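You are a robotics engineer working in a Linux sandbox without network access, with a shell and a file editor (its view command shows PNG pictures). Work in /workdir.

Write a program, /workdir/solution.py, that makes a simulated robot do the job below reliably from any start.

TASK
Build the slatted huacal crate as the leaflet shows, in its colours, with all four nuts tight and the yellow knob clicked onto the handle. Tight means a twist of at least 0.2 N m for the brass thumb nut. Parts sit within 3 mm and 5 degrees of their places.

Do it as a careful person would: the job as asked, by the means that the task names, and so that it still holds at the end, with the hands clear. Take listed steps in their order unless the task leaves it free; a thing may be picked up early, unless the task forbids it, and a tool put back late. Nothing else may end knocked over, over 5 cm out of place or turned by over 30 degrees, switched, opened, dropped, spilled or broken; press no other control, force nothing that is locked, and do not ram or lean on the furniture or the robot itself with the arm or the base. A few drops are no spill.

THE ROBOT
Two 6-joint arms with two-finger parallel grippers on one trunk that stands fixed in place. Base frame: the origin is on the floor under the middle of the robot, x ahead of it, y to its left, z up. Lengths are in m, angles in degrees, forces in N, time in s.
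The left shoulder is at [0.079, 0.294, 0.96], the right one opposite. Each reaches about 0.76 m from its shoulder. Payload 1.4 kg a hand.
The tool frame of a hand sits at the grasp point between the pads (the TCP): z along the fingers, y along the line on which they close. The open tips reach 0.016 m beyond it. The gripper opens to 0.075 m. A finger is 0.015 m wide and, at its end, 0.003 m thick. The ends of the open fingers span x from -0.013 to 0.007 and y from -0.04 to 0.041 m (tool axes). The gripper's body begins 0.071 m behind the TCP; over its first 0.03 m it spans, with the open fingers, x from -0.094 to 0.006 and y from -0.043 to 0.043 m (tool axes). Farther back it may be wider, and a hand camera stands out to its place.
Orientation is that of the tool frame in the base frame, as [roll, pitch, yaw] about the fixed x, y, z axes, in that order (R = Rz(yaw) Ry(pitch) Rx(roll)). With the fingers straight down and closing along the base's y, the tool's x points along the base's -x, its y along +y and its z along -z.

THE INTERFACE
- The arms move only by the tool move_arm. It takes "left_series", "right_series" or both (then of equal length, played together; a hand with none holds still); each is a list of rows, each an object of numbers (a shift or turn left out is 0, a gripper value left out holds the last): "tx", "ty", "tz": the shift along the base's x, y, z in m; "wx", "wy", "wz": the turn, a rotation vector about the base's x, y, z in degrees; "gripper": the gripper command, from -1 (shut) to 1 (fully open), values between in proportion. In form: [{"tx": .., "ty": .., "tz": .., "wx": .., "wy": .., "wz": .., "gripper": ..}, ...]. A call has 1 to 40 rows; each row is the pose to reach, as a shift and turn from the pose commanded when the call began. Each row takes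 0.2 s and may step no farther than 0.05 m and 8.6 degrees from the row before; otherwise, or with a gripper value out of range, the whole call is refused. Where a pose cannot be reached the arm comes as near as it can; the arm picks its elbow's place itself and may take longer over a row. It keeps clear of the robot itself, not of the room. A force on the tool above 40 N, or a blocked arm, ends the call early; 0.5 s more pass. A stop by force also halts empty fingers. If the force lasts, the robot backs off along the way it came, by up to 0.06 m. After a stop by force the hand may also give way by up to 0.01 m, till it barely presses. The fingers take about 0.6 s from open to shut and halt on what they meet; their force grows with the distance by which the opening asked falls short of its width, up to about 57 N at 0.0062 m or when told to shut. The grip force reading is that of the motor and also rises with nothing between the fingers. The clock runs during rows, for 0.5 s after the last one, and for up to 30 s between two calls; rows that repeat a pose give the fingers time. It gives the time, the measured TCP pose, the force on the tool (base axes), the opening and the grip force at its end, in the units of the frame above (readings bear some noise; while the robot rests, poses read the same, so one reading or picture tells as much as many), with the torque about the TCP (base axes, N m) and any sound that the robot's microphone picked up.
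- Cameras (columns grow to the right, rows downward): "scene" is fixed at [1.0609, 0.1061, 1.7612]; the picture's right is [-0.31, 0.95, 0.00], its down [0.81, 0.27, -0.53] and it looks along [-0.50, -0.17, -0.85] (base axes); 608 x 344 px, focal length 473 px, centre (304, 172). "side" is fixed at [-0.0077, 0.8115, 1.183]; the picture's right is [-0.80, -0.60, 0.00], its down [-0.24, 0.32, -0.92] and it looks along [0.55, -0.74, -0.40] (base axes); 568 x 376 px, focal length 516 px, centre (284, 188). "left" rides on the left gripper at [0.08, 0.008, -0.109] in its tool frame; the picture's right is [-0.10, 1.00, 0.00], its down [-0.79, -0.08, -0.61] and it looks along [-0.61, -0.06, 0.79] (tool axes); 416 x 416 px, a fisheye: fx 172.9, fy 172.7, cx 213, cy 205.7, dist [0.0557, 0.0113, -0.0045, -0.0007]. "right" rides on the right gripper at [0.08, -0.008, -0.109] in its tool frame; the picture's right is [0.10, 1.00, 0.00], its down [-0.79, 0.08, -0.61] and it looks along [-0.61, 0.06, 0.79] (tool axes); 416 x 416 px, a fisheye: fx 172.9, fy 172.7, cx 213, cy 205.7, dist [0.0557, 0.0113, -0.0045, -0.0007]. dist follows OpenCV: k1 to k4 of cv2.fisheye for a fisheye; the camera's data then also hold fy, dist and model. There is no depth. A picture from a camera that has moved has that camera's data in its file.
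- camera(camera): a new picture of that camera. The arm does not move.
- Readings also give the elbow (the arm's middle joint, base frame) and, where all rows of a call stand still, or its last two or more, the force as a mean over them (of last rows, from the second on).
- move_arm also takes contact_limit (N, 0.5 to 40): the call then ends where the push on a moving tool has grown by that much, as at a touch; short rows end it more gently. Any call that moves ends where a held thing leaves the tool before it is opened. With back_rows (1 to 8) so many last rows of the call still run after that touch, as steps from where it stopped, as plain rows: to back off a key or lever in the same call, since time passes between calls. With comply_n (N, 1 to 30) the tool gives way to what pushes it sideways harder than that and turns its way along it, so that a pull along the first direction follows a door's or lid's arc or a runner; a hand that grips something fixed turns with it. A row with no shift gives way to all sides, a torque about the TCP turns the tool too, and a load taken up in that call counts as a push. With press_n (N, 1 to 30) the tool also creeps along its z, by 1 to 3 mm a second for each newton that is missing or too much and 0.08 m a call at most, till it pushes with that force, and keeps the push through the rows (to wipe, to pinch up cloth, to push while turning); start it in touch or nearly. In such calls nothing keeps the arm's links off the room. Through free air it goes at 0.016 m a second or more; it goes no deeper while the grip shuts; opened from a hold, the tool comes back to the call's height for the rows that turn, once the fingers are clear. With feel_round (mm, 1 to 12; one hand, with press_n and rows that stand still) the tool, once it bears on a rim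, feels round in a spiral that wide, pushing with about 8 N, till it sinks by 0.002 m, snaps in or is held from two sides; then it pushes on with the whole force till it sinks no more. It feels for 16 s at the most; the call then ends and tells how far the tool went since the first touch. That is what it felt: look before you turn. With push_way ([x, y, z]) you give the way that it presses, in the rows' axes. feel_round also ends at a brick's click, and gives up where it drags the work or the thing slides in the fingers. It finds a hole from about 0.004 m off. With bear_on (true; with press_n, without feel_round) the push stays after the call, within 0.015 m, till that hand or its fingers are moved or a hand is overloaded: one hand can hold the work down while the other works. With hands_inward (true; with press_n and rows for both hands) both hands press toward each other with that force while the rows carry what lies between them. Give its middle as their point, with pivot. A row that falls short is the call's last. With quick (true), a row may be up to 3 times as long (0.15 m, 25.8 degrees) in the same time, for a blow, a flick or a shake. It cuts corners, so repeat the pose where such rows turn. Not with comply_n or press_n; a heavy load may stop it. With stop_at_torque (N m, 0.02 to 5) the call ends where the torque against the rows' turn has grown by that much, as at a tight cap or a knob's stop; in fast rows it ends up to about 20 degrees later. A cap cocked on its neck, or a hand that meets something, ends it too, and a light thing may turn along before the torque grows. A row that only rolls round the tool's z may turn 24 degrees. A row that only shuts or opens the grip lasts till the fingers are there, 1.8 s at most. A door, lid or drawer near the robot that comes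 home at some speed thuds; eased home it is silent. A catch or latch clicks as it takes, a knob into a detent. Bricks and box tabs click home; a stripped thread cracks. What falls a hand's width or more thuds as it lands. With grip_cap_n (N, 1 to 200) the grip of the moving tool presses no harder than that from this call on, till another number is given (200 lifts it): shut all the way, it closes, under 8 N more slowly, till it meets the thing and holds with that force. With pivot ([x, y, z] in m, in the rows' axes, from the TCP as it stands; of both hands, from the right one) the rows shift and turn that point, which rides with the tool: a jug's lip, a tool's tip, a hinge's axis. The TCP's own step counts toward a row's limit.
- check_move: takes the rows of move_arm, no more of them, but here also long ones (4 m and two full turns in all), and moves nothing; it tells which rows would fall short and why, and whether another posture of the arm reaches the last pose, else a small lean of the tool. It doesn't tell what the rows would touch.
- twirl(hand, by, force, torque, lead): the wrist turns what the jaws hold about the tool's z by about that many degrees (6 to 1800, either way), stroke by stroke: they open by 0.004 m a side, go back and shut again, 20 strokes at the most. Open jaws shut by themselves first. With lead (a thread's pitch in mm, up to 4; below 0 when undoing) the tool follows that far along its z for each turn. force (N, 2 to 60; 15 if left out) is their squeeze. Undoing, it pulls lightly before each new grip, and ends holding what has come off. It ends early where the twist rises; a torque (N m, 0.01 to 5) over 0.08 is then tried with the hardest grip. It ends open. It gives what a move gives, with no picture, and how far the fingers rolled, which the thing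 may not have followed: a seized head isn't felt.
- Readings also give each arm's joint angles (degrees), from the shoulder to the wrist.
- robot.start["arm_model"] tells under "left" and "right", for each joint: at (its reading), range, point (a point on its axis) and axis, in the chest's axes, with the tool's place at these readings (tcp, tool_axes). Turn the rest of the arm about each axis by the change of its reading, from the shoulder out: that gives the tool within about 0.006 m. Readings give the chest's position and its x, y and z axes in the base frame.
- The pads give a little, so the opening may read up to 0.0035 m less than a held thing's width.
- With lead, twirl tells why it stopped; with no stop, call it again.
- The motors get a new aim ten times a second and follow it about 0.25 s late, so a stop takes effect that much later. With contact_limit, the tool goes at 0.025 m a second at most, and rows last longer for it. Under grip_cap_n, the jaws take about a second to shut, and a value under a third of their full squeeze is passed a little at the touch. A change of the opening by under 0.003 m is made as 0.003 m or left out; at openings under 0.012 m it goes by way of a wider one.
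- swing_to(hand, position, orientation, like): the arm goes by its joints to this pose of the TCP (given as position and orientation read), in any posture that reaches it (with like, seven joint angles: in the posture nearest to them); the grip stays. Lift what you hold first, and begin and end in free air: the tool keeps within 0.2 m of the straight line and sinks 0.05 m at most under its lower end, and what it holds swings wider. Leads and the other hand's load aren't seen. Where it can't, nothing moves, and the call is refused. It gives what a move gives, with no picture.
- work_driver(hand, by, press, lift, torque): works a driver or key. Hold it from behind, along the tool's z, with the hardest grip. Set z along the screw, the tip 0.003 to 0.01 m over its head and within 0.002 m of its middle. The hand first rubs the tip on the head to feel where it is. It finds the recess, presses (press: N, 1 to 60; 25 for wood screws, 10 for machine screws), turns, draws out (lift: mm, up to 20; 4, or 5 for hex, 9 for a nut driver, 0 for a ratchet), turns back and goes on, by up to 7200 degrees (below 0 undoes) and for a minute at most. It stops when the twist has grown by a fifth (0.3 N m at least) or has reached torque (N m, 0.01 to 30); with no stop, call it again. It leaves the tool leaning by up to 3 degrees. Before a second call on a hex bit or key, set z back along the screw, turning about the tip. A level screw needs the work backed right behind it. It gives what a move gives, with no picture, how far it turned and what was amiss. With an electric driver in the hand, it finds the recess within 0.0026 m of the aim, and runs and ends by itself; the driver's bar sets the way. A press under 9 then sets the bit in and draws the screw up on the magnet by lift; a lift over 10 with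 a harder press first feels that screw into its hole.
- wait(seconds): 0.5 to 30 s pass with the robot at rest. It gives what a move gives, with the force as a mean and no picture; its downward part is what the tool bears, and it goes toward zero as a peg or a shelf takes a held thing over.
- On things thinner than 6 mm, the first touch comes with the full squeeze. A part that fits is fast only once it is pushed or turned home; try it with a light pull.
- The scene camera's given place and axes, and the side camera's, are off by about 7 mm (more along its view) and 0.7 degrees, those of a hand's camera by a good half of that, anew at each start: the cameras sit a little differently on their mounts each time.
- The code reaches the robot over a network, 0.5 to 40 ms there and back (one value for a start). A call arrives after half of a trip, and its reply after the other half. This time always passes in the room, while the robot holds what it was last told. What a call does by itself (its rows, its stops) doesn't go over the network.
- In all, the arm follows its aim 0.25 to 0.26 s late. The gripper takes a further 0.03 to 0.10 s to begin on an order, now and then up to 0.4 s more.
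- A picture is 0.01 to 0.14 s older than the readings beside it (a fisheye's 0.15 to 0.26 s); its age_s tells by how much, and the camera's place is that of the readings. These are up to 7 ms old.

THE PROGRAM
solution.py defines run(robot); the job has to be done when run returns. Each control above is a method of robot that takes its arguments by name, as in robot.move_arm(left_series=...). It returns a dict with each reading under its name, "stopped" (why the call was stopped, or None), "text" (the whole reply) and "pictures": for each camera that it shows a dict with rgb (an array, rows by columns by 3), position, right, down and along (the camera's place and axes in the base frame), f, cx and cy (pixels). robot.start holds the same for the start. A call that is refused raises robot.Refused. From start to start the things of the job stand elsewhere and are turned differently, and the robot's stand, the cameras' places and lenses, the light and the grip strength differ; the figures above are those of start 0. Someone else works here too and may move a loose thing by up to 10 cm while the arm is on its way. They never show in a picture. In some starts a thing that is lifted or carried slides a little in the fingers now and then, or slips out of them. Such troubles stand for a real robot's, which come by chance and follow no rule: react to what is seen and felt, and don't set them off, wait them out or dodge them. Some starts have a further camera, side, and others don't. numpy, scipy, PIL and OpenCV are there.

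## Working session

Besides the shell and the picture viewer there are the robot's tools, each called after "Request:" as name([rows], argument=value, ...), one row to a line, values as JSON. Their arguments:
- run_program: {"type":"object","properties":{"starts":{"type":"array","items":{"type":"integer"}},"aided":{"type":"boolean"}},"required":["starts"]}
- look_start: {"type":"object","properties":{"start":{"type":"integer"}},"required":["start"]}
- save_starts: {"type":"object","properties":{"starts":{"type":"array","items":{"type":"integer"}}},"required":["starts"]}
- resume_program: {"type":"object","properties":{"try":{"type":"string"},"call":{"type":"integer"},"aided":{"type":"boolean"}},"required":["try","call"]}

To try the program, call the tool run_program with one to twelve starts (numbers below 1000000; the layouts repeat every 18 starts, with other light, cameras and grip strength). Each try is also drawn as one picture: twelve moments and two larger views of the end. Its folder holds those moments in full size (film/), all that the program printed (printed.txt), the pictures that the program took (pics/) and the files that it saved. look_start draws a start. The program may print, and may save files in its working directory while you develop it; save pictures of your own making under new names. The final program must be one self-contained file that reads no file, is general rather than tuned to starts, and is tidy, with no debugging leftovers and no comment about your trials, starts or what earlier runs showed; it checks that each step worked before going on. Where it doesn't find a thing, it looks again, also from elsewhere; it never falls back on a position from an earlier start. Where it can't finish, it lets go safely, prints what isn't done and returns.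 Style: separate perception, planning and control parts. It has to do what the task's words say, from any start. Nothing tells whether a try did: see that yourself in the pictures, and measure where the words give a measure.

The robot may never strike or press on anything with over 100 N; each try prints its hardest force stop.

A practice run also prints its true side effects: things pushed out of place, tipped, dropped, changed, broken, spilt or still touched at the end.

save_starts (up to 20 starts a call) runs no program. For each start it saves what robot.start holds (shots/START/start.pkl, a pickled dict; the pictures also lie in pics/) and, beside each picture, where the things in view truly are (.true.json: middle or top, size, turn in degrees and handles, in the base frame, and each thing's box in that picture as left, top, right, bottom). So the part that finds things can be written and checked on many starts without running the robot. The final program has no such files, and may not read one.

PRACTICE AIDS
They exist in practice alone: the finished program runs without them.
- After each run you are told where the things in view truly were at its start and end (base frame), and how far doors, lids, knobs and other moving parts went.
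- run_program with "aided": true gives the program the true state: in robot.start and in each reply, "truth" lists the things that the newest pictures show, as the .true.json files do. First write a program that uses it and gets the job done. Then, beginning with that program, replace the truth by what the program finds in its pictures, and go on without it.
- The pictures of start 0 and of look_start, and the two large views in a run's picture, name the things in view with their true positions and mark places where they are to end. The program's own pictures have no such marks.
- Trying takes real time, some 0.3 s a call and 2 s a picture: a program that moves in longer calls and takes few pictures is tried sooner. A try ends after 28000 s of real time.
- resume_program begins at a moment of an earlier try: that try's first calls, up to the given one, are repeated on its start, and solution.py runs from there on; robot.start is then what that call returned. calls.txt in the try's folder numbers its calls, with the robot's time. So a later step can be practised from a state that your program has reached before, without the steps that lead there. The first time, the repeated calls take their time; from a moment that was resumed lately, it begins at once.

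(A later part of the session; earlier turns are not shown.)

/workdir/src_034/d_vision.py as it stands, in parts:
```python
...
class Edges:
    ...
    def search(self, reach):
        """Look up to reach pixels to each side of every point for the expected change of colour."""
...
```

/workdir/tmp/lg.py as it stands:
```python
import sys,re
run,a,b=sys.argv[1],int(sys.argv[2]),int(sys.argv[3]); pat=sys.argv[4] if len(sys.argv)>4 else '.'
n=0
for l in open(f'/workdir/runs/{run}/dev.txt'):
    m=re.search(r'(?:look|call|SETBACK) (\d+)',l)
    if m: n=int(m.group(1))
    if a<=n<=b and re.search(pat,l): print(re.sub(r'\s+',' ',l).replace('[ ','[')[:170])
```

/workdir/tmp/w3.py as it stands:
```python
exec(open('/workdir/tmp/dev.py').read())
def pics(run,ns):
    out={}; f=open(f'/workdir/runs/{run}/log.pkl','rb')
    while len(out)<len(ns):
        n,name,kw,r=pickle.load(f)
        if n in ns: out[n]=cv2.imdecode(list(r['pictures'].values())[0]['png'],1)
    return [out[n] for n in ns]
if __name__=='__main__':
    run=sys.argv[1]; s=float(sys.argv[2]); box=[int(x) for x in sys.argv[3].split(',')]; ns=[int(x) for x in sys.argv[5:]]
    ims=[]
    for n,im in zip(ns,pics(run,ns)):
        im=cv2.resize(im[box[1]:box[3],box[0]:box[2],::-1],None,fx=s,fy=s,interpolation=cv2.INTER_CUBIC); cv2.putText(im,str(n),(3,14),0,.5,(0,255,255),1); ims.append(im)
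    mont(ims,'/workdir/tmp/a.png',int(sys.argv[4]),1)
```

```bash
cd /workdir && python3 tmp/lg.py 034_start100 1105 1165 | head -60; python3 tmp/w3.py 034_start100 2.4 110,140,310,330 3 1140 1146 1149 1155 1161 1201; for r in runs/03[014]_*; do grep -h "turned" $r/dev.txt | sed 's/.*turned//' | awk '{gsub(/[\[\]]/," "); printf "%s,%s,%s(%s) ", $1,$2,$3,$6}'; echo; done
```

```text
 look 1106 [0.1 -0.1 0.1] 0.26 *flo453/1067 
 stroke 215 w 0.0252 [-0.3 -0.8 -0.1] [-0.01 -0.04 0.08] [361.1 42.4 92.9] 1746.8 
 look 1115 [0. -0. -0.] 0.28 *flo440/1029 
 stroke 39 w 0.0259 [0.2 0.4 -0.3] [-0.05 0.03 -0.05] stopped in row 6 (right hand): the torque grew by the amount [361. 42.6 92.8] 1759.2 
 lift 0.0001255036291704519 
== step call 1122 cpu 112 t 1761.1 
pick left nut [0.258 0.189 0.74 ] grasp 0.0 39.0 t 1472.9 
 look 1126 [-0.2 -0.4 -0.8] 0.17 flo217/371 *nut38/53 
 look 1129 [-0. 0.7 -0. ] 0.11 flo223/323 *nut37/51 
 at [-0.5 0.4 1. ] 
 width 0.0255 0.026 
nut left [-0.095 -0.062 0.114] 36 t 1783.5 
 look 1140 [0.6 0.6 0.1] 0.64 *flo399/835 
 load 0.30 [0.7 -0. 0.1] [0. 0. 0.] 
 over [0.3 -3.4 12.2] 
 look 1143 [1. 0.9 0.5] 0.54 *flo398/856 
 load 0.57 [0.9 -0. 0.1] [-0. 0. -0.] 
 over [1. 0.8 4.1] 
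 look 1146 [-0.2 0.6 -1.2] 0.65 *flo406/865 
 slipped from 0.43 
 load 0.67 [-1. -0. -7.3] [-0. 0. -0.] 
 over [-1.5 0.2 -6.4] 
 look 1149 [0.7 1. 0.4] 0.59 *flo393/853 
 load 0.56 [-0.4 -0. -0. ] [0. -0. 0.] 
 over [0.9 1.6 -2.4] 
 look 1152 [0.2 0.3 -0.2] 0.56 *flo417/870 
 load 0.44 [-0. -0. 0.] [-0. 0. 0.] 
 over [0.8 0.8 -0.5] 
 look 1155 [0.5 1.5 0.4] 0.6 *flo420/871 
 load 0.50 [0.2 -0. 0. ] [0. -0. 0.] 
 peck [0. 5.] [1. 6. -4.6] [1.5 -2.1 -0.2] 
 look 1161 [-0.2 1.1 0. ] 0.6 *flo383/756 
 slipped from 0.42 
 load 0.73 [16.6 0. 2.4] [0. -0. -0.] 
 peck [0. 0.] [2.8 -1.3 -0.8] [1. -0.7 2. ] 
 peck [1.3 0. ] [3.3 -0.6 -2.6] [0.1 0.8 0.7] 
 peck [-1.3 0. ] [-0.4 -0.3 1. ] [-0.7 1.1 1.1] 
 peck [-0.6 1.1] [1.4 -1.5 0.8] [0.7 0.4 1.2] 
 peck [0.7 -1.1] [4. -1.5 -1.2] [1. -1.5 0.2] 
 peck [-0.7 -1.1] [1.3 -2.4 -0.1] [1.4 -1.4 1.5] 
 peck [0.7 1.1] [2. 0.6 -1.3] [1.1 -0.9 0.6] 
 peck [2.6 0. ] [3.6 -0.9 -3.3] [-0.7 3.1 0.7] 
 turned [-2.5 4.7 5.3] [-2.3 1. -1. ] [0.01 0.05 0.01] 
-0.1,-0.1,7.5(-0.8) -2.7,3.2,7.4(1.4) 0.1,0.2,6.2(-0.9) -4.2,0.6,5.9(-1.3) 
-1.7,-0.2,7.5(0.1) -0.,-2.,8.1(3.5) 0.4,-0.,8.1(0.4) 1.1,0.4,6.4(-1.3) 
-1.5,1.7,8.4(2.6) 1.5,-0.6,6.7(0.2) -0.3,0.9,7.(0.2) 0.2,-0.4,7.4(0.3) 
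-3.7,3.6,7.5(1.7) -1.,1.7,6.6(0.9) 1.2,-3.4,9.1(0.8) -2.8,1.1,8.3(0.9) 
2.,-0.,6.8(-0.7) -0.2,1.9,7.3(3.5) 3.5,-3.5,7.5(1.2) 
-1.,-0.3,6.7(0.5) -2.,2.6,7.(0.9) -0.3,2.9,8.6(-0.5) 0.6,-1.1,7.7(0.5) 
-2.1,3.9,7.2(0.5) -1.,-1.8,7.3(0.9) -0.3,0.9,6.7(-0.8) -2.5,-0.2,7.5(-1.2) 
2.2,2.4,7.3(-0.7) -7.6,-1.5,6.7(-1.1) -3.6,7.7,7.6(2.4) -5.1,1.7,8.3(5.) 
-4.,3.2,7.2(3.9) -0.5,-0.5,6.7(-0.4) -0.8,4.2,6.8(0.3) -2.1,-0.5,9.8(-0.7) 
-10.3,11.9,7.3(0.9) 
-0.8,-0.5,6.7(-2.2) -1.6,1.9,7.7(1.6) -1.7,2.7,7.8(-0.1) -1.4,0.1,7.6(-0.9) 
0.5,1.9,6.7(0.2) -3.,0.2,6.4(0.7) -1.2,3.6,7.3(-0.1) -2.,2.9,8.1(-1.) 
-0.,0.1,8.7(1.1) -0.2,2.2,7.4(1.7) -1.6,-0.6,7.5(-3.6) 1.2,-0.9,7.9(0.1) 
-1.,2.7,7.(1.) -0.1,-0.5,7.2(1.8) 0.3,1.,6.6(0.3) -1.5,4.7,7.3(0.9) 
-0.7,4.,6.8(1.4) -2.5,-0.1,6.7(0.3) -1.6,-1.2,7.7(-0.3) -1.8,1.7,6.9(-1.3) 
1.2,-0.7,7.4(-0.8) 1.,-0.3,6.1(0.2) 0.9,-1.2,8.6(1.4) 3.5,-0.3,7.(-2.6) 
-2.2,2.3,7.2(0.9) 0.4,0.5,6.8(-0.5) -0.5,1.3,6.2(-0.2) -0.8,0.1,7.6(-1.7) 
-1.7,4.7,7.5(2.) -1.2,0.2,7.4(-0.5) -1.3,2.6,6.1(-0.6) -0.1,0.1,8.(-0.1) 
-4.4,5.6,7.3(0.3) -1.1,0.3,7.(0.4) -1.9,2.1,6.8(-0.2) -1.5,0.4,6.7(0.2) 
-2.5,2.5,8.6(3.9) 0.7,0.6,7.1(-0.3) -1.2,2.5,7.6(-3.) -1.3,0.7,7.4(-0.5) 
-0.2,0.1,7.4(-1.4) -1.,2.8,7.1(1.7) -0.2,1.,6.5(-0.6) -0.2,-1.3,7.1(-1.) 
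0.3,0.2,7.2(1.4) 1.5,-0.8,8.8(1.4) 2.8,0.9,8.2(-0.6) 1.5,1.7,8.8(1.6) 
-2.5,4.,7.2(2.7) 0.9,0.5,6.8(0.1) -0.7,2.3,6.7(0.7) -1.,-0.1,7.1(-1.6) 
0.3,1.4,6.6(-0.5) -0.4,1.3,7.4(1.7) 0.5,-0.5,7.2(-0.4) -1.2,1.2,8.7(-0.2) 
-2.1,3.3,7.1(0.7) -1.5,1.6,6.7(-1.) -2.4,-1.5,7.(-1.7) -2.5,4.7,5.3(-1.) -0.5,-0.4,7.4(-0.3) 
-2.4,2.2,7.1(3.8) -0.1,-1.1,7.(0.6) 0.5,0.5,7.2(1.1) 0.5,-0.5,8.3(0.3) 
-1.1,2.4,6.9(-1.1) -1.6,2.5,6.4(1.1) -0.9,4.2,7.1(0.9) -0.6,0.5,6.6(-0.8) 
-2.7,2.9,7.(1.3) -1.7,-2.1,7.2(1.) -0.8,0.6,6.5(-2.) -3.6,0.9,7.6(-1.1) 
-2.9,3.1,7.(2.2) -2.9,-0.9,6.8(1.4) -0.2,0.6,6.6(0.) -0.4,5.,7.7(-1.7) 
-1.9,1.4,7.3(2.7) -0.5,-0.5,7.1(0.4) 0.3,-0.5,6.3(-2.4) -1.7,1.3,7.5(-2.4) 
-0.8,2.4,7.8(-0.2) -0.5,1.2,7.1(0.2) -3.,-0.5,7.1(1.6) -3.6,0.1,6.5(-0.4) 
-2.2,3.6,7.1(1.) 0.8,-0.2,7.1(0.7) -0.1,0.4,6.5(-0.3) -2.7,3.1,8.(0.6) 
-1.4,2.8,6.8(2.6) 0.6,-0.7,7.1(-0.4) -0.6,0.1,7.(-1.2) -1.3,-0.3,8.5(0.) 
-1.6,3.1,7.(0.5) 0.,-0.4,7.(-0.5) -1.,1.2,7.7(2.7) -0.1,0.5,7.1(-1.5) 
-2.3,3.4,7.2(3.2) -1.2,1.,7.(-0.4) -1.,2.5,6.8(0.) -3.9,1.2,6.8(-0.2) 
0.6,0.8,7.3(0.7) -1.7,4.2,7.1(0.) -0.5,2.8,6.6(-0.5) 1.2,-2.3,8.3(2.7) 
```

View /workdir/tmp/a.png

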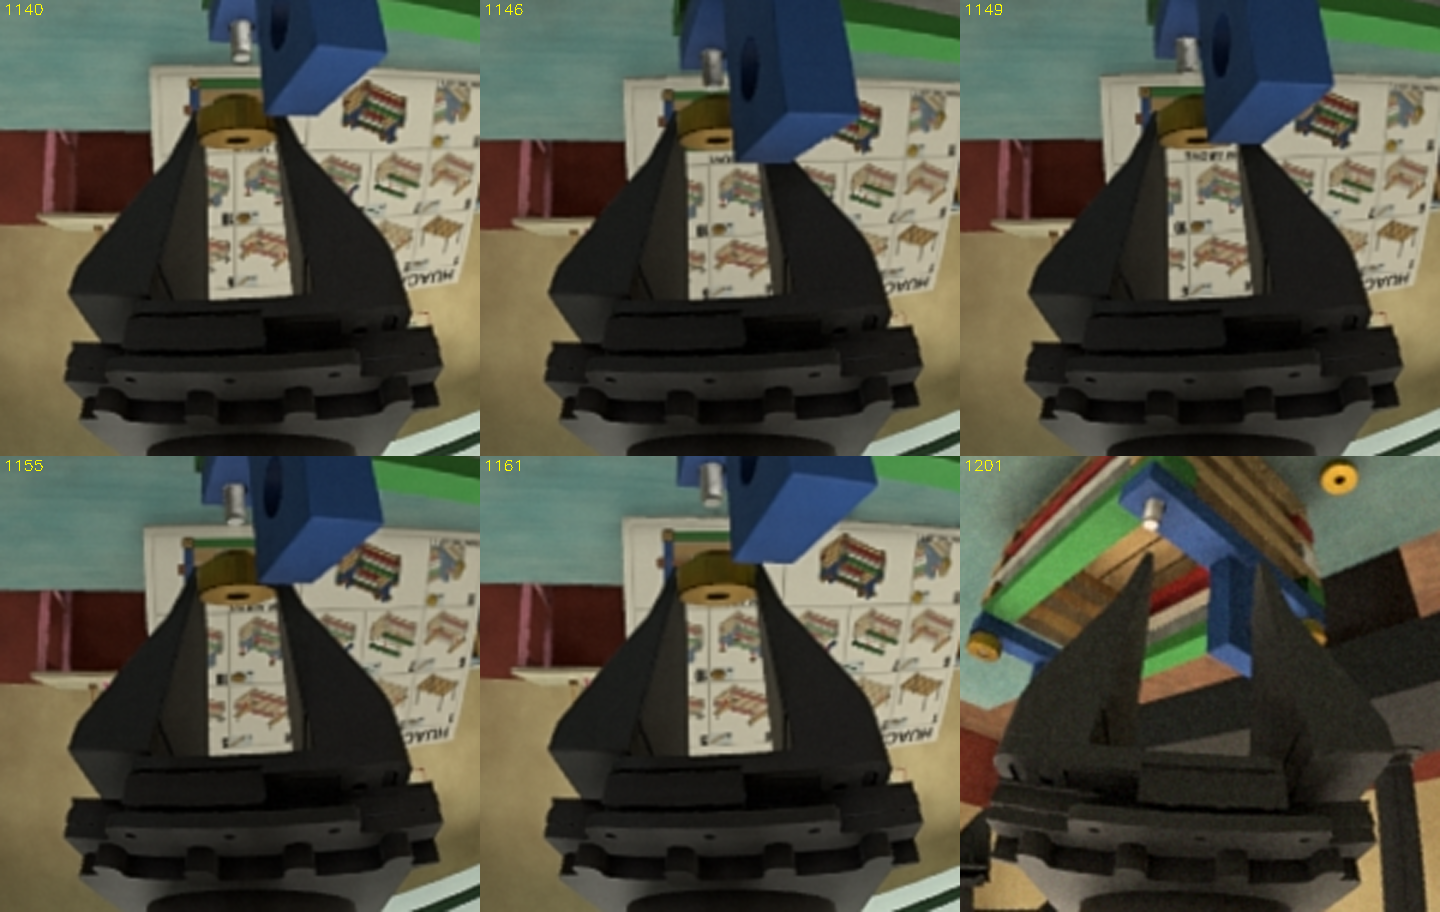

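```bash
cd /workdir && cat src/f_world.py
```

```text
# --------------------------------------------------------------------------------------
# Perception: calibration and the map of the table
# --------------------------------------------------------------------------------------

MAP_CELL, MAP_CORNER, MAP_SIZE = 0.002, np.array([0.0, -0.9]), (480, 900)


def cells(points):
    """Rows and columns of the map under these points."""
    ij = np.rint((np.asarray(points)[..., :2] - MAP_CORNER) / MAP_CELL).astype(int)
    return np.clip(ij[..., 0], 0, MAP_SIZE[0] - 1), np.clip(ij[..., 1], 0, MAP_SIZE[1] - 1)


def disc(radius):
    n = round(radius / MAP_CELL)
    return (np.hypot(*np.mgrid[-n:n + 1, -n:n + 1]) < n + 0.5).astype(np.uint8)


def draw_heights(heights, body):
    """Raise a map of heights over the table to the body's top."""
    corners = np.array([(x, y, z) for x in (1, -1) for y in (1, -1) for z in (1, -1)])
    ring = np.arange(12) * math.pi / 6
    solids = [centre + half * corners for centre, half, _ in body.shape.boxes]
    for centre, axis, radius, half, *_ in body.shape.cylinders:
        u = np.roll(np.abs(axis), 1)
        rim = centre + radius * (np.outer(np.cos(ring), u) + np.outer(np.sin(ring), np.cross(axis, u)))
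        solids.append(np.vstack([rim + half * axis, rim - half * axis]))
    for solid in solids:
        points = apply(body.pose, solid)
        i, j = cells(points)
        window = heights[i.min():i.max() + 1, j.min():j.max() + 1]
        patch = np.zeros(window.shape, np.float32)
        outline = cv2.convexHull(np.column_stack([j - j.min(), i - i.min()]).astype(np.int32))
        np.maximum(window, cv2.fillConvexPoly(patch, outline, float(points[:, 2].max() - TABLE_Z)), out=window)
    return heights


def height_map(bodies):
    heights = np.zeros(MAP_SIZE, np.float32)
    for body in bodies:
        draw_heights(heights, body)
    return heights


class Shot:
    """A survey picture, the arm's joints when it was taken, and the parts found in it."""

    def __init__(self, hand):
        self.hand, self.joints, self.view, self.found = hand, hand.joints, hand.view(), []


class Calibration:
    """The errors of both arms, found from survey shots."""

    DOUBT = np.repeat([0.004, 0.006, 0.035], (3, 3, 6))
    PLAY = np.repeat([0.0007, 0.002], 3)

    def __init__(self, hands, shots):
        self.hands, self.shots = hands, shots
        self.doubt, self.play = np.tile(self.DOUBT, len(hands)), np.tile(self.PLAY, len(shots))
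        self.errors = np.concatenate([hand.model.errors for hand in hands])

    def cameras(self, errors):
        for hand, own in zip(self.hands, errors.reshape(len(self.hands), -1)):
            hand.model.set_errors(own.copy())
        return [shot.hand.model.tool(shot.joints) @ shot.hand.mount for shot in self.shots]

    def _solve(self, misfit):
        self.errors = least_squares(lambda e: np.r_[misfit(self.cameras(e)), e / self.doubt], self.errors,
                                    loss='soft_l1', x_scale=self.doubt, ftol=1e-3, max_nfev=20).x
        for shot, T in zip(self.shots, self.cameras(self.errors)):
            shot.view.pose = T

    def by_edges(self, shown, reaches):
        """From the edges of the given bodies in each shot."""
        def steps(starts, ends):
            return np.concatenate([own_step(A, B) for A, B in zip(starts, ends)])

        views = [shot.view for shot in self.shots]
        before = self.cameras(self.errors)
        moves = np.array([steps(before, self.cameras(self.errors + change)) for change in np.diag(self.doubt)])
        fit_views(views, shown, moves.T @ moves + np.diag(self.play ** 2), reaches)
        self._solve(lambda cameras: steps(cameras, [view.pose for view in views]) / self.play)

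    def by_pairs(self, gate):
        """From the places of parts that were found in two shots."""
        shots = self.shots
        pairs = [(i, j, a, b) for i, one in enumerate(shots) for j, other in enumerate(shots[:i])
                 for a in one.found for b in other.found if same_part(a, b, 0.12 if KIT[a.kind] == 1 else gate)]
        sighted = [(i, body) for i, shot in enumerate(shots) for body in shot.found]
        taken_by, bodies = [i for i, _ in sighted], [body for _, body in sighted]
        first, second = ([bodies.index(pair[k]) for pair in pairs] for k in (2, 3))
        before = np.array([shot.view.pose for shot in shots])
        rays = np.array([apply(inv(before[i]), body.position) for i, body in sighted])

        def places(cameras):
            T = np.array(cameras)[taken_by]
            d = np.einsum('nij,nj->ni', T[:, :3, :3], rays)
            return T[:, :3, 3] + d * (TABLE_Z - T[:, 2, 3:]) / d[:, 2:]

        def misfit(cameras):
            p = places(cameras)
            return np.r_[(p[first] - p[second])[:, :2].ravel() / 0.003,
                         (np.array(cameras) - before)[:, 2].ravel() / 0.01]

        self._solve(misfit)
        for (i, body), place in zip(sighted, places([shot.view.pose for shot in shots])):
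            body.pose = pose(place, rot_z(yaw_of(shots[i].view.pose @ inv(before[i]) @ body.pose)))


def same_part(a, b, distance):
    turn = wrap(yaw_of(a.pose) - yaw_of(b.pose), math.pi)
    return a.kind == b.kind and norm(a.position - b.position) < distance and (a.kind in ROUND or abs(turn) < 0.2)


def merge_findings(shots, known=()):
    """One body for each part: the nearest sighting of those that most shots agree on."""
    sighted = sorted(((norm(body.position - shot.view.pose[:3, 3]), body) for shot in shots for body in shot.found),
                     key=lambda pair: pair[0])
    groups = []
    for distance, body in sighted:
        group = next((g for g in groups if same_part(g[0], body, 0.015)), None)
        if group is None:
            groups.append([body, 1 / distance])
        else:
            group[1] += 1 / distance
    bodies = list(known)
    for body, _ in sorted(groups, key=lambda g: (g[0].kind not in ('floor', 'rod'), -g[1])):
        if sum(b.kind == body.kind for b in bodies) < KIT[body.kind] and not any(overlap(body, b) for b in bodies):
            bodies.append(body)
    return bodies[len(known):]


def table_maps(views, bodies):
    """Where the table is, and where something stands on it that is no part of the kit."""
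    step = 3
    i, j = np.mgrid[:MAP_SIZE[0]:step, :MAP_SIZE[1]:step] + (step - 1) / 2
    points = np.stack([i * MAP_CELL + MAP_CORNER[0], j * MAP_CELL + MAP_CORNER[1], np.full(i.shape, TABLE_Z)], -1)
    bare = np.zeros(i.shape, np.uint8)
    for view in views:
        uv = view.pixels(points)
        near = norm(points - view.pose[:3, 3], axis=-1) < 0.55
        bare |= near & view.sees(uv) & (view.sample(uv, tint_shares(view)['table']) > 0.7)
    bare, wide = (cv2.resize(cv2.morphologyEx(bare, cv2.MORPH_OPEN, np.ones((size, size))), MAP_SIZE[::-1],
                             interpolation=cv2.INTER_NEAREST)
                  for size in (3, 11))
    table = cv2.fillConvexPoly(np.zeros_like(bare), cv2.convexHull(cv2.findNonZero(wide)), 1)
    parts = cv2.dilate((height_map(bodies) > 0).astype(np.uint8), disc(0.012))
    return table > 0, cv2.morphologyEx(table & ~(bare | parts) & 1, cv2.MORPH_OPEN, disc(0.02)) > 0


# --------------------------------------------------------------------------------------
# Perception: keeping track of the parts
# --------------------------------------------------------------------------------------

POSTS = np.array([(x, y, 0.0) for x in (POST_X, -POST_X) for y in (POST_Y, -POST_Y)])
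HALF_TURN = pose(rotation=rot_z(math.pi))


def state_of(T):
    return np.array([T[0, 3], T[1, 3], yaw_of(T)])


def pose_of(state):
    return pose((state[0], state[1], TABLE_Z), rot_z(state[2]))


def slat_places(layer):
    """The two places of a layer's slats on the floor."""
    z = DECK_TOP + layer * SLAT_H
    if layer % 2:
        return [pose((0, y, z)) for y in (POST_Y, -POST_Y)]
    return [pose((x, 0, z), rot_z(math.pi / 2)) for x in (POST_X, -POST_X)]


def lies_on(rod, rest):
    if (rod.kind, rest.kind) != ('rod', 'rest'):
        return False
    offset = apply(inv(rest.pose), rod.position)
    return abs(offset[0]) < 0.05 and abs(offset[1]) < 0.008


class Crate(Body):
    """The floor with all that has been put on it."""

    def add(self, kind, place):
        self.parts.append((kind, place))
        self.shape = self.shape.joined(SHAPES[kind], place)

    def take_off(self, place, within):
        kept = [part for part in self.parts if norm(part[1][:3, 3] - place[:3, 3]) > within]
        self.parts, self.shape = [], SHAPES['floor']
        for part in kept:
            self.add(*part)

    def without(self, place, T):
        """A copy at another pose that lacks one part."""
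        copy = Crate('floor', T)
        copy.parts = self.parts
        copy.take_off(place, 0.005)
        return copy

    def place_of(self, kind):
        return [place for own, place in self.parts if own == kind]

    def free(self, places):
        return [T for T in places if all(norm(T[:3, 3] - taken[:3, 3]) > 0.005 for _, taken in self.parts)]


class Scene:
    """What is believed to be where, checked against every new picture."""

    def __init__(self, bodies, table, clutter):
        self.crate = Crate('floor', next(b.pose for b in bodies if b.kind == 'floor'))
        self.loose = [b for b in bodies if b.kind != 'floor']
        self.table, self.clutter, self.fallen = table, clutter, set()

    @property
    def bodies(self):
        return [self.crate] + self.loose

    def of_kind(self, kind):
        return [b for b in self.loose if b.kind == kind]

    def missing(self):
        kinds = [b.kind for b in self.bodies] + [kind for kind, _ in self.crate.parts]
        return [kind for kind in KIT if kinds.count(kind) < KIT[kind]]

    def lay(self, body):
        """Take a part to lie on the table; the rod lies lower and aslant unless it is on its rest."""
        body.pose = pose_of(state_of(body.pose))
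        if body.kind == 'rod' and not any(lies_on(body, other) for other in self.loose):
            body.pose = shifted(body.pose @ swung((ROD_R - HEAD_R) * UP), (HEAD_R - ROD_Z) * UP)

    def lose(self, body):
        """Forget where a part is; when it turns up again, it may lie on any side."""
        self.loose = [b for b in self.loose if b is not body]
        self.may_have_fallen(body.kind)

    def may_have_fallen(self, kind):
        if (kind, 1) in FALLEN:
            self.fallen.add(kind)

    def look(self, hand, focus=None):
        """Fix the hand's pose by the parts in view, and their poses and that of its load by the hand."""
        hand.forget_tilt()
        view = hand.view()
        expected, load = view.pose.copy(), [body for body, _ in hand.load]
        colours = hue_picture(view, load)
        for _ in range(2):
            view.pose = expected.copy()
            near = [b for b in self.bodies if b not in load
                    and (b is focus or norm(b.position - expected[:3, 3]) < 0.3 + b.shape.radius)]
            doubtful = self._fit_all(view, colours, near, load, focus)
            if not any([self._look_for(view, colours, body, matched) for body, matched in doubtful]):
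                break
        hand.correct(view.pose @ inv(expected))
        log('    look', hand.robot.n, (own_step(expected, view.pose)[:3] * 1e3).round(1), np.degrees(norm(own_step(expected, view.pose)[3:])).round(2), self.note)  # dev
        if load and not load[0].tipped:
            self._look_at_load(hand, view, near)
        for body in find(view, self.missing(), self.bodies, 0.33, self.fallen):
            if body.kind in self.missing():
                body.unsure = body.kind in self.fallen and body.kind in ROUND and norm(body.position - expected[:3, 3]) > 0.23
                log('      found', body.kind, body.position, 'tipped', body.tipped, 'unsure', body.unsure)  # dev
                self.loose.append(body)
                self.lay(body)
        return view

    def _fit_all(self, view, colours, bodies, load, focus):
        """Returns the bodies that fit badly. Round parts are too small to tell where the camera is."""
        behind_rod = any(body.kind == 'rod' for body in load[:1])
        # From behind the rod, the crate shows too little of itself to tell a turn from a shift.
        free, reaches = (0.003, 0.003) if behind_rod else (0.005, 0.05), (7, 4, 2.5, 1.5, 1.5)
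        for body in bodies:
            body.may_slide(*(free if body in (focus, self.crate) else (0.001, 0.01)))
        if focus is self.crate and focus.parts and not behind_rod:
            align_by_colour(view, colours, focus)
            fit_aside(view, colours, focus, load)
            reaches = reaches[1:]
        elif focus in bodies and focus.kind == 'rod':
            fit_aside(view, colours, focus, [b for b in bodies if b is not focus])
            reaches = reaches[1:]
        doubtful = []
        self.note = ''  # dev
        for is_round, camera_doubt in ((False, (0.002, 0.003)), (True, (0, 0))):
            group = [b for b in bodies if (b.kind in ROUND) == is_round]
            if group:
                others = load + [b for b in bodies if b not in group]
                for body, matched, shown in zip(group, *fit(view, group, camera_doubt, reaches, others).agreement()):
                    if shown >= 14 and matched < shown * (0.33 if body.parts else 0.75 if body is focus else 0.45):
                        doubtful.append((body, matched))
                    if body is focus is self.crate:
                        body.unsure = matched < 0.15 * shown
                    self.note += ' %s%s%d/%d' % ('*' * (body is focus), body.kind[:3], matched, shown) if body in (focus, self.crate) or body in dict(doubtful) else ''  # dev
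        return doubtful

    def _look_at_load(self, hand, view, others):
        """The load may sit a little along the fingers from where it was gripped, or have slid or tipped between them."""
        body, hold = hand.load[0]
        others = others + [b for b, _ in hand.load[1:]]
        across, upright = np.abs(hold[1, :3]) > 0.7, np.array([False, False, True])

        def attempt(doubt, slide=(0.0, 0.0, 0.0), tip=0.0):
            body.pose, body.doubt = hand.tool @ pose(rotation=rot_y(tip)) @ hold @ pose(slide), doubt
            edges = fit(view, [body], (0, 0), (6, 4, 2.5, 1.5, 1.5), others, Outline if body.kind == 'nut' else Edges)
            (matched,), (shown,) = edges.agreement()
            return matched / (shown + 2), body.pose

        tight = np.r_[np.where(across, 0.0005, np.where(upright, 0.0003, 0.002)), 0, 0,
                      0 if body.kind in ROUND else 0.008]
        loose = np.r_[np.where(across, 0.0005, 0.003), np.where(across, 0.05, 0.008) * (body.kind not in ROUND)]
        best = attempt(np.array([0.0005, 0.0007, 0.002, 0, 0.03, 0.008]) if body.kind == 'rod' else tight)
        if best[0] < 0.6:
            slides = [-depth * UP for depth in (0, 0.005, 0.01)] + [d * np.cross(across, UP)
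                                                                    for d in (0.008, -0.008, 0.016, -0.016)]
            tips = () if body.kind in ROUND else (0.04, 0.08, 0.13) if body.kind == 'rod' else (0.1, 0.2)
            slips = [attempt(loose, slide)
                     for slide in slides] + [attempt(loose, tip=way * tip) for tip in tips for way in (1, -1)]
            slipped = max(slips, key=lambda result: result[0])
            if slipped[0] > max(0.65, best[0] + 0.2):
                log('      slipped from %.2f' % best[0])  # dev
                best = slipped
        log('      load %.2f' % best[0], (own_step(hand.tool @ hold, best[1])[:3] * 1e3).round(1), np.degrees(own_step(hand.tool @ hold, best[1])[3:]).round(1))  # dev
        change = inv(hand.tool) @ best[1] @ inv(hold) if best[0] > 0.35 else np.eye(4)
        hand.carry([(b, change @ T) for b, T in hand.load])

    def _look_for(self, view, colours, body, matched):
        """A part doesn't look as it should: True if it turns out to have been moved, or to be gone from there."""
        others = [b for b in self.bodies if b is not body]

        def matches(candidate, reaches):
            return fit(view, [candidate], reaches=reaches, others=others).agreement()[0][0]

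        if body.parts:
            counts = {copy: matches(copy, (7, 4, 2, 1.5)) for copy in relocate(view, colours, body)}
            found = [copy for copy in counts if counts[copy] == max(counts.values()) > 1.4 * matched + 15]
        else:
            found = [] if body.tipped else find(view, [body.kind], others, 0.35)
            found = [b for b in found if matches(b, (2, 1.5)) > 1.15 * matched]
        if found:
            log('      refound', body.kind, body.position, [b.position for b in found])  # dev
            T = min(found, key=lambda b: norm(b.position - body.position)).pose
            body.pose = T if body.kind == 'rod' or T[:3, 0] @ body.pose[:3, 0] > 0 else T @ HALF_TURN
            self.lay(body)
        elif body is not self.crate and bare_share(view, body, others) > 0.4:
            self.loose.remove(body)
            log('      gone', body.kind, body.position)  # dev
        return bool(found) or body not in self.bodies


def top_pixels(view, body, others):
    """Pixels in which the body's top should show."""
    _, height, inside, _ = stencil(body.kind)
    uv = view.pixels(apply(body.pose, np.column_stack([inside, np.full(len(inside), height)])))
    return uv[view.sees(uv) & (cast(view.pose[:3, 3], view.rays(uv), [body] + others)[3] == 0)]


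def bare_share(view, body, others):
    """How much of where the body would be seen shows the table instead."""
    uv = top_pixels(view, body, others)
    return view.sample(uv, tint_shares(view)['table']).mean() if len(uv) > 3 else math.nan


def is_absent(view, body, others):
    """Whether the body's edges are missing, and the colours are those of what lies behind it."""
    (matched,), (shown,) = fit(view, [body], reaches=(2, 1.5), others=others).agreement()
    uv = top_pixels(view, body, others)
    own, behind = ((hues(view.sample(uv)) == hues(cast(view.pose[:3, 3], view.rays(uv), group)[2])).sum()
                   for group in ([body], others))
    log('      there', matched, shown, own, behind)  # dev
    return matched < 0.33 * shown and behind > own
```

```bash
cd /workdir && cat > tmp/ns.py <<'E'
import re,glob
rows=[]; tot=0
for d in sorted(glob.glob('/workdir/runs/03[014]_*')):
    kind=None; n=0; sl=None
    for l in open(d+'/dev.txt'):
        m=re.match(r'pick \w+ (\w+)',l)
        if m: kind=m.group(1)
        m=re.search(r'look (\d+)',l)
        if m: n=int(m.group(1))
        if 'slipped from' in l: sl=l.split()[-1]
        m=re.search(r'load ([\d.]+) \[(.*?)\]',l)
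        if m:
            v=[float(x) for x in m.group(2).split()]
            if kind in('nut','knob'):
                tot+=1
                if sl or max(map(abs,v))>3: print(d.split('/')[-1],kind,n,sl,m.group(1),v)
            sl=None
print(tot)
E
python3 tmp/ns.py; sed -n 160,262p src/d_vision.py; cat tmp/replay.py
```

```text
031_start72 nut 68 0.47 0.87 [-1.6, 0.0, 3.6]
031_start72 nut 598 0.50 0.87 [-5.5, 0.1, 4.9]
031_start72 nut 613 0.43 0.73 [-2.2, 0.1, 1.8]
031_start72 nut 753 0.57 0.80 [-4.9, 0.1, 3.8]
031_start72 nut 996 0.50 0.83 [-7.9, 0.1, 3.1]
031_start72 knob 1381 0.43 0.85 [0.1, -0.1, 2.6]
031_start73 nut 608 0.50 0.86 [-1.7, 0.0, 2.6]
031_start73 nut 728 0.50 0.87 [-6.2, 0.1, 5.9]
031_start73 nut 982 0.44 0.78 [-7.3, -0.0, 3.6]
031_start76 nut 787 0.43 0.86 [-3.2, -0.0, 2.1]
031_start78 nut 850 0.53 0.87 [-2.6, 0.0, 2.2]
031_start78 nut 994 0.43 0.86 [-2.5, 0.0, 2.1]
031_start78 nut 1014 0.57 0.86 [-1.9, 0.0, 1.4]
031_start78 nut 1133 0.33 0.75 [-7.7, 0.0, 3.4]
031_start78 knob 1539 0.58 0.83 [0.4, 0.0, 2.6]
031_start79 nut 1070 0.36 0.70 [-6.7, -0.0, 3.9]
031_start79 knob 1440 0.38 0.85 [-0.0, 0.1, 2.3]
031_start81 nut 998 0.55 0.83 [-7.6, -0.0, 3.4]
031_start81 knob 1373 0.46 0.85 [0.5, 0.0, 3.1]
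031_start82 knob 1385 0.46 0.85 [0.1, 0.1, 0.9]
031_start84 nut 88 0.44 0.80 [-2.5, 0.1, 4.8]
031_start84 nut 853 0.44 0.80 [-2.3, 0.0, 1.9]
031_start84 nut 973 0.57 0.86 [-2.3, 0.0, 2.2]
031_start85 nut 901 0.50 0.86 [-2.2, 0.0, 2.3]
031_start85 nut 1031 0.50 0.85 [-9.1, -0.1, 4.1]
031_start85 knob 1396 0.53 0.76 [-0.5, 0.2, -8.7]
031_start86 nut 695 0.56 0.81 [-4.1, 0.1, 3.7]
031_start86 nut 888 0.56 0.81 [-2.1, -0.0, 1.7]
031_start86 nut 1091 0.50 0.75 [-2.3, 0.1, 1.7]
031_start87 nut 580 0.50 0.87 [-6.2, 0.1, 4.7]
031_start87 nut 728 0.57 0.86 [-2.9, -0.0, 1.3]
031_start87 nut 977 0.53 0.75 [-7.8, 0.2, 2.9]
031_start89 nut 66 0.44 0.87 [-4.0, -0.1, 1.7]
031_start89 nut 86 0.50 0.87 [-4.2, 0.1, 5.1]
031_start89 nut 821 0.57 0.86 [-2.6, -0.0, 1.6]
031_start89 nut 1074 0.55 0.83 [-8.2, 0.1, 3.0]
031_start89 nut 1086 0.50 0.83 [-7.1, 0.1, 3.2]
034_start100 nut 690 0.38 0.87 [-5.9, 0.1, 3.8]
034_start100 nut 827 0.47 0.87 [-7.2, 0.1, 4.8]
034_start100 nut 843 0.40 0.71 [-5.0, 0.2, 4.1]
034_start100 nut 974 0.47 0.75 [-4.2, -0.1, 4.0]
034_start100 nut 1146 0.43 0.67 [-1.0, -0.0, -7.3]
034_start100 nut 1161 0.42 0.73 [16.6, 0.0, 2.4]
034_start100 nut 1290 None 0.38 [-3.2, 0.1, -0.1]
034_start101 nut 775 0.50 0.87 [-5.9, 0.1, 4.1]
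034_start101 nut 1032 0.33 0.67 [-14.4, 0.0, 3.2]
034_start90 nut 719 0.50 0.88 [-2.1, 0.0, 2.0]
034_start92 nut 705 0.56 0.88 [-1.9, 0.1, 1.9]
034_start92 nut 823 0.50 0.81 [-6.0, -0.1, 4.4]
034_start92 nut 836 0.50 0.73 [-2.0, -0.0, 1.6]
034_start92 nut 889 0.40 0.73 [-4.7, -0.2, 4.5]
034_start92 nut 898 0.40 0.80 [-5.2, -0.2, 4.1]
034_start92 nut 948 0.53 0.80 [-5.3, -0.3, 4.2]
034_start93 nut 715 0.53 0.87 [-6.1, 0.1, 4.2]
034_start93 nut 843 0.56 0.88 [-5.5, 0.1, 3.7]
034_start93 nut 1109 0.55 0.83 [-8.5, 0.0, 3.6]
034_start94 nut 867 0.47 0.86 [-2.3, -0.0, 2.0]
034_start94 nut 991 0.53 0.88 [-2.9, 0.1, 1.8]
034_start95 nut 87 0.53 0.87 [-4.6, 0.1, 4.3]
034_start95 nut 712 0.43 0.86 [-5.8, 0.1, 5.7]
034_start95 nut 836 0.43 0.86 [-1.9, 0.0, 2.5]
034_start96 nut 1181 0.50 0.85 [-8.9, -0.0, 4.0]
034_start97 nut 670 0.50 0.86 [-2.4, 0.0, 2.0]
034_start97 nut 796 0.40 0.73 [-4.4, 0.1, 3.2]
034_start97 nut 1032 0.56 0.88 [-8.7, 0.0, 3.9]
034_start97 knob 1421 0.53 0.75 [-0.1, -0.1, 3.6]
034_start98 nut 64 0.50 0.86 [-2.1, 0.1, 2.5]
034_start98 nut 611 0.44 0.79 [-6.0, 0.1, 4.0]
034_start98 nut 627 0.50 0.79 [-5.9, 0.2, 4.3]
034_start98 nut 734 0.43 0.86 [-2.6, -0.0, 1.5]
034_start98 nut 743 0.43 0.85 [-5.7, 0.2, 4.5]
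034_start99 nut 65 0.47 0.87 [-1.2, 0.0, 3.2]
034_start99 nut 612 0.56 0.88 [-2.7, 0.0, 2.4]
034_start99 nut 624 0.40 0.75 [-2.0, 0.0, 1.8]
034_start99 nut 984 0.47 0.87 [-2.7, 0.0, 2.7]
034_start99 knob 1388 0.57 0.85 [0.5, 0.1, 2.7]
637
            along = centre + np.outer((2 * np.arange(count) + 1 - count) * half / count, axis)
            for side in (1, -1):
                points.append(along + radius * (c * unit(out)
                                                + side * math.sqrt(1 - c * c) * np.cross(axis, unit(out))))
                tangents.append(np.tile(axis, (count, 1)))
                kinds.append(np.full(count, EDGE))
    return np.vstack(points), np.vstack(tangents), np.concatenate(kinds).astype(int)


class Edges:
    """The edge points of some bodies that one view should show, and where it does show them."""

    def __init__(self, view, bodies, others=()):
        self.view, self.bodies = view, bodies
        eye = view.pose[:3, 3]
        parts = [edge_points(b, eye) for b in bodies]
        self.owner = np.concatenate([np.full(len(p[0]), i) for i, p in enumerate(parts)])
        self.local, self.tangent, self.kind = (np.concatenate([p[k] for p in parts]) for k in range(3))
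        self._keep(view.sees(view.pixels(self.points())))
        uv, normal = self._in_picture()
        probes = uv[:, None] + np.array([0, -0.7, 0.7, -2.8, 2.8])[:, None] * normal[:, None]
        depth, face, colour, owner = cast(eye, view.rays(probes).reshape(-1, 3), list(bodies) + list(others))
        depth, face, colour, owner = depth.reshape(-1, 5), face.reshape(-1, 5), colour.reshape(-1, 5, 3), owner.reshape(-1, 5)
        self.outer = owner[:, 1] != owner[:, 2]
        self.before, self.after = np.minimum(colour[:, 1], view.ceiling), np.minimum(colour[:, 2], view.ceiling)
        crowded = (face[:, 1] != face[:, 3]) | (face[:, 2] != face[:, 4])
        self.weight = np.where(self.kind == HOLE, 1.5, np.where(crowded, 0.35, 1.0))
        sight = self.points() - eye
        slant = np.maximum(norm(np.cross(unit(sight), self._turned(self.tangent)), axis=1, keepdims=True), 0.2)
        hidden = ((norm(sight, axis=1, keepdims=True) - depth[:, :3]) * slant > (0.0015, 0.008, 0.008)).any(1)
        plain = (norm(self.after - self.before, axis=1) > 25) | (self.kind == GROOVE)
        self._keep(plain & ~hidden & view.sees(probes[:, 3]) & view.sees(probes[:, 4]))

    def _keep(self, chosen):
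        for name in ('owner', 'local', 'tangent', 'kind', 'before', 'after', 'weight', 'outer'):
            if hasattr(self, name):
                setattr(self, name, getattr(self, name)[chosen])

    def _turned(self, vectors):
        return np.einsum('nij,nj->ni', np.array([b.pose[:3, :3] for b in self.bodies])[self.owner], vectors)

    def points(self):
        return self._turned(self.local) + np.array([b.position for b in self.bodies])[self.owner]

    def _in_picture(self):
        points = self.points()
        uv = self.view.pixels(points)
        along = unit(self.view.pixels(points + 1e-4 * self._turned(self.tangent)) - uv)
        return uv, along[:, ::-1] * (-1, 1)

    def search(self, reach):
        """Look up to reach pixels to each side of every point for the expected change of colour."""
        uv, self.normal = self._in_picture()
        self.target, self.found = uv, np.zeros(len(uv), bool)
        if not len(uv):
            return
        offsets = np.arange(-math.ceil(reach) - 2.5, math.ceil(reach) + 2.6, 0.5)
        line = uv[:, None] + offsets[:, None] * self.normal[:, None]
        aside = 0.7 * (self.normal[:, ::-1] * (1, -1))[:, None]
        profile = sum(self.view.sample(line + k * aside) for k in (-1, 0, 1)) / 3
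        change = self.after - self.before
        size = norm(change, axis=1, keepdims=True) + 1e-6
        step = profile[:, 5:-3] - profile[:, 3:-5] + 0.5 * (profile[:, 6:-2] - profile[:, 2:-6])
        response = (step * (change / size)[:, None]).sum(2) / (1.2 * size)
        luma = profile @ LUMA
        valley = (np.minimum(luma[:, :-8] + luma[:, 1:-7], luma[:, 8:] + luma[:, 7:-1]) / 2
                  - (luma[:, 3:-5] + 2 * luma[:, 4:-4] + luma[:, 5:-3]) / 4)
        groove = self.kind == GROOVE
        response[groove] = valley[groove] / 60
        offsets = offsets[5:-5]
        middle = response[:, 1:-1]
        peak = (middle >= response[:, :-2]) & (middle > response[:, 2:]) & self.view.sees(line[:, 5:-5])
        score = np.where(peak & (middle > 0.2), np.minimum(middle, 1.0) * np.exp(-0.7 * (offsets / reach) ** 2), 0)
        best, rows = score.argmax(1), np.arange(len(uv))
        a, b, c = (response[rows, best + k] for k in range(3))
        shift = offsets[best] + 0.25 * (a - c) / np.minimum(a - 2 * b + c, -1e-6)
        self.found = score[rows, best] > 0
        self.target = uv + np.where(self.found, shift, 0)[:, None] * self.normal

    def equations(self):
        """Misfits in pixels, and their slopes by the camera's and the owner's own six freedoms."""
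        view, T = self.view, self.view.pose
        p = apply(inv(T), self.points())
        uv, slopes = view.slopes(p)
        g = np.einsum('ni,nij->nj', self.normal, slopes)
        turns = np.array([b.pose[:3, :3] for b in self.bodies])[self.owner]
        h = np.einsum('nj,nji->ni', g @ T[:3, :3].T, turns)
        misfit = ((uv - self.target) * self.normal).sum(1)
        return misfit, np.hstack([-g, np.cross(g, p), h, np.cross(self.local, h)])

    def agreement(self, tolerance=1.0):
        """For each body: how many of its points fit, and how many should be seen."""
        good = self.found & (np.abs(self.equations()[0]) < tolerance)
        return (np.bincount(self.owner, good, len(self.bodies)), np.bincount(self.owner, None, len(self.bodies)))


class Outline(Edges):
    """Only the outline: brass in the shade of the hand shows nothing within it."""

    def __init__(self, view, bodies, others=()):
        super().__init__(view, bodies, others)
        self._keep(self.outer)

"""replay a run with its own solution.py; record the state before each look"""
import os,sys,pickle,time
os.environ.setdefault('OPENBLAS_NUM_THREADS','1')
import cv2, numpy as np
run=sys.argv[1]; d=f'/workdir/bench/{run}'; os.makedirs(d,exist_ok=True); os.chdir(d)
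f=open(f'/workdir/runs/{run}/log.pkl','rb')
class End(BaseException): pass
def nxt():
    try: n,name,kw,r=pickle.load(f)
    except EOFError: raise End()
    for p in r.get('pictures',{}).values(): p['rgb']=cv2.imdecode(p.pop('png'),1)
    return name,r
class Robot:
    class Refused(Exception): pass
    def __init__(s): s.start=nxt()[1]; s.n=0
    def __getattr__(s,name):
        def call(**kw):
            k,r=nxt(); s.n+=1
            if k!=name: print('diverged',s.n,k,name); raise End()
            return r
        return call
G={'__name__':'sol'}; exec(compile(open(f'/workdir/runs/{run}/solution.py').read(),'sol','exec'),G)
G['Rec']=lambda r:r; G['dump_state']=lambda *a:None
out=[]; look=G['Scene'].look
def rec(self,hand,focus=None):
    B=self.bodies; fr=sys._getframe(1); chain=[]
    while fr and len(chain)<6: chain.append(fr.f_code.co_name); fr=fr.f_back
    out.append(dict(n=hand.robot.n+1,side=hand.side,focus=B.index(focus) if focus in B else None,errors=hand.model.errors.copy(),drift=hand.model.drift.copy(),mount=hand.mount,
        reading={k:v for k,v in hand.reading.items() if k not in('pictures','text','truth')},load=[(B.index(b),T.copy()) for b,T in hand.load],bodies=[(b.kind,b.pose.copy()) for b in B],parts=list(self.crate.parts),chain=chain))
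    v=look(self,hand,focus); out[-1].update(after=(hand.tool,self.crate.pose.copy(),[b.pose.copy() for b,_ in hand.load])); return v
G['Scene'].look=rec
try: G['run'](Robot())
except End: pass
pickle.dump(out,open('looks.pkl','wb')); print(run,len(out),out[-1]['n'],time.process_time())
```

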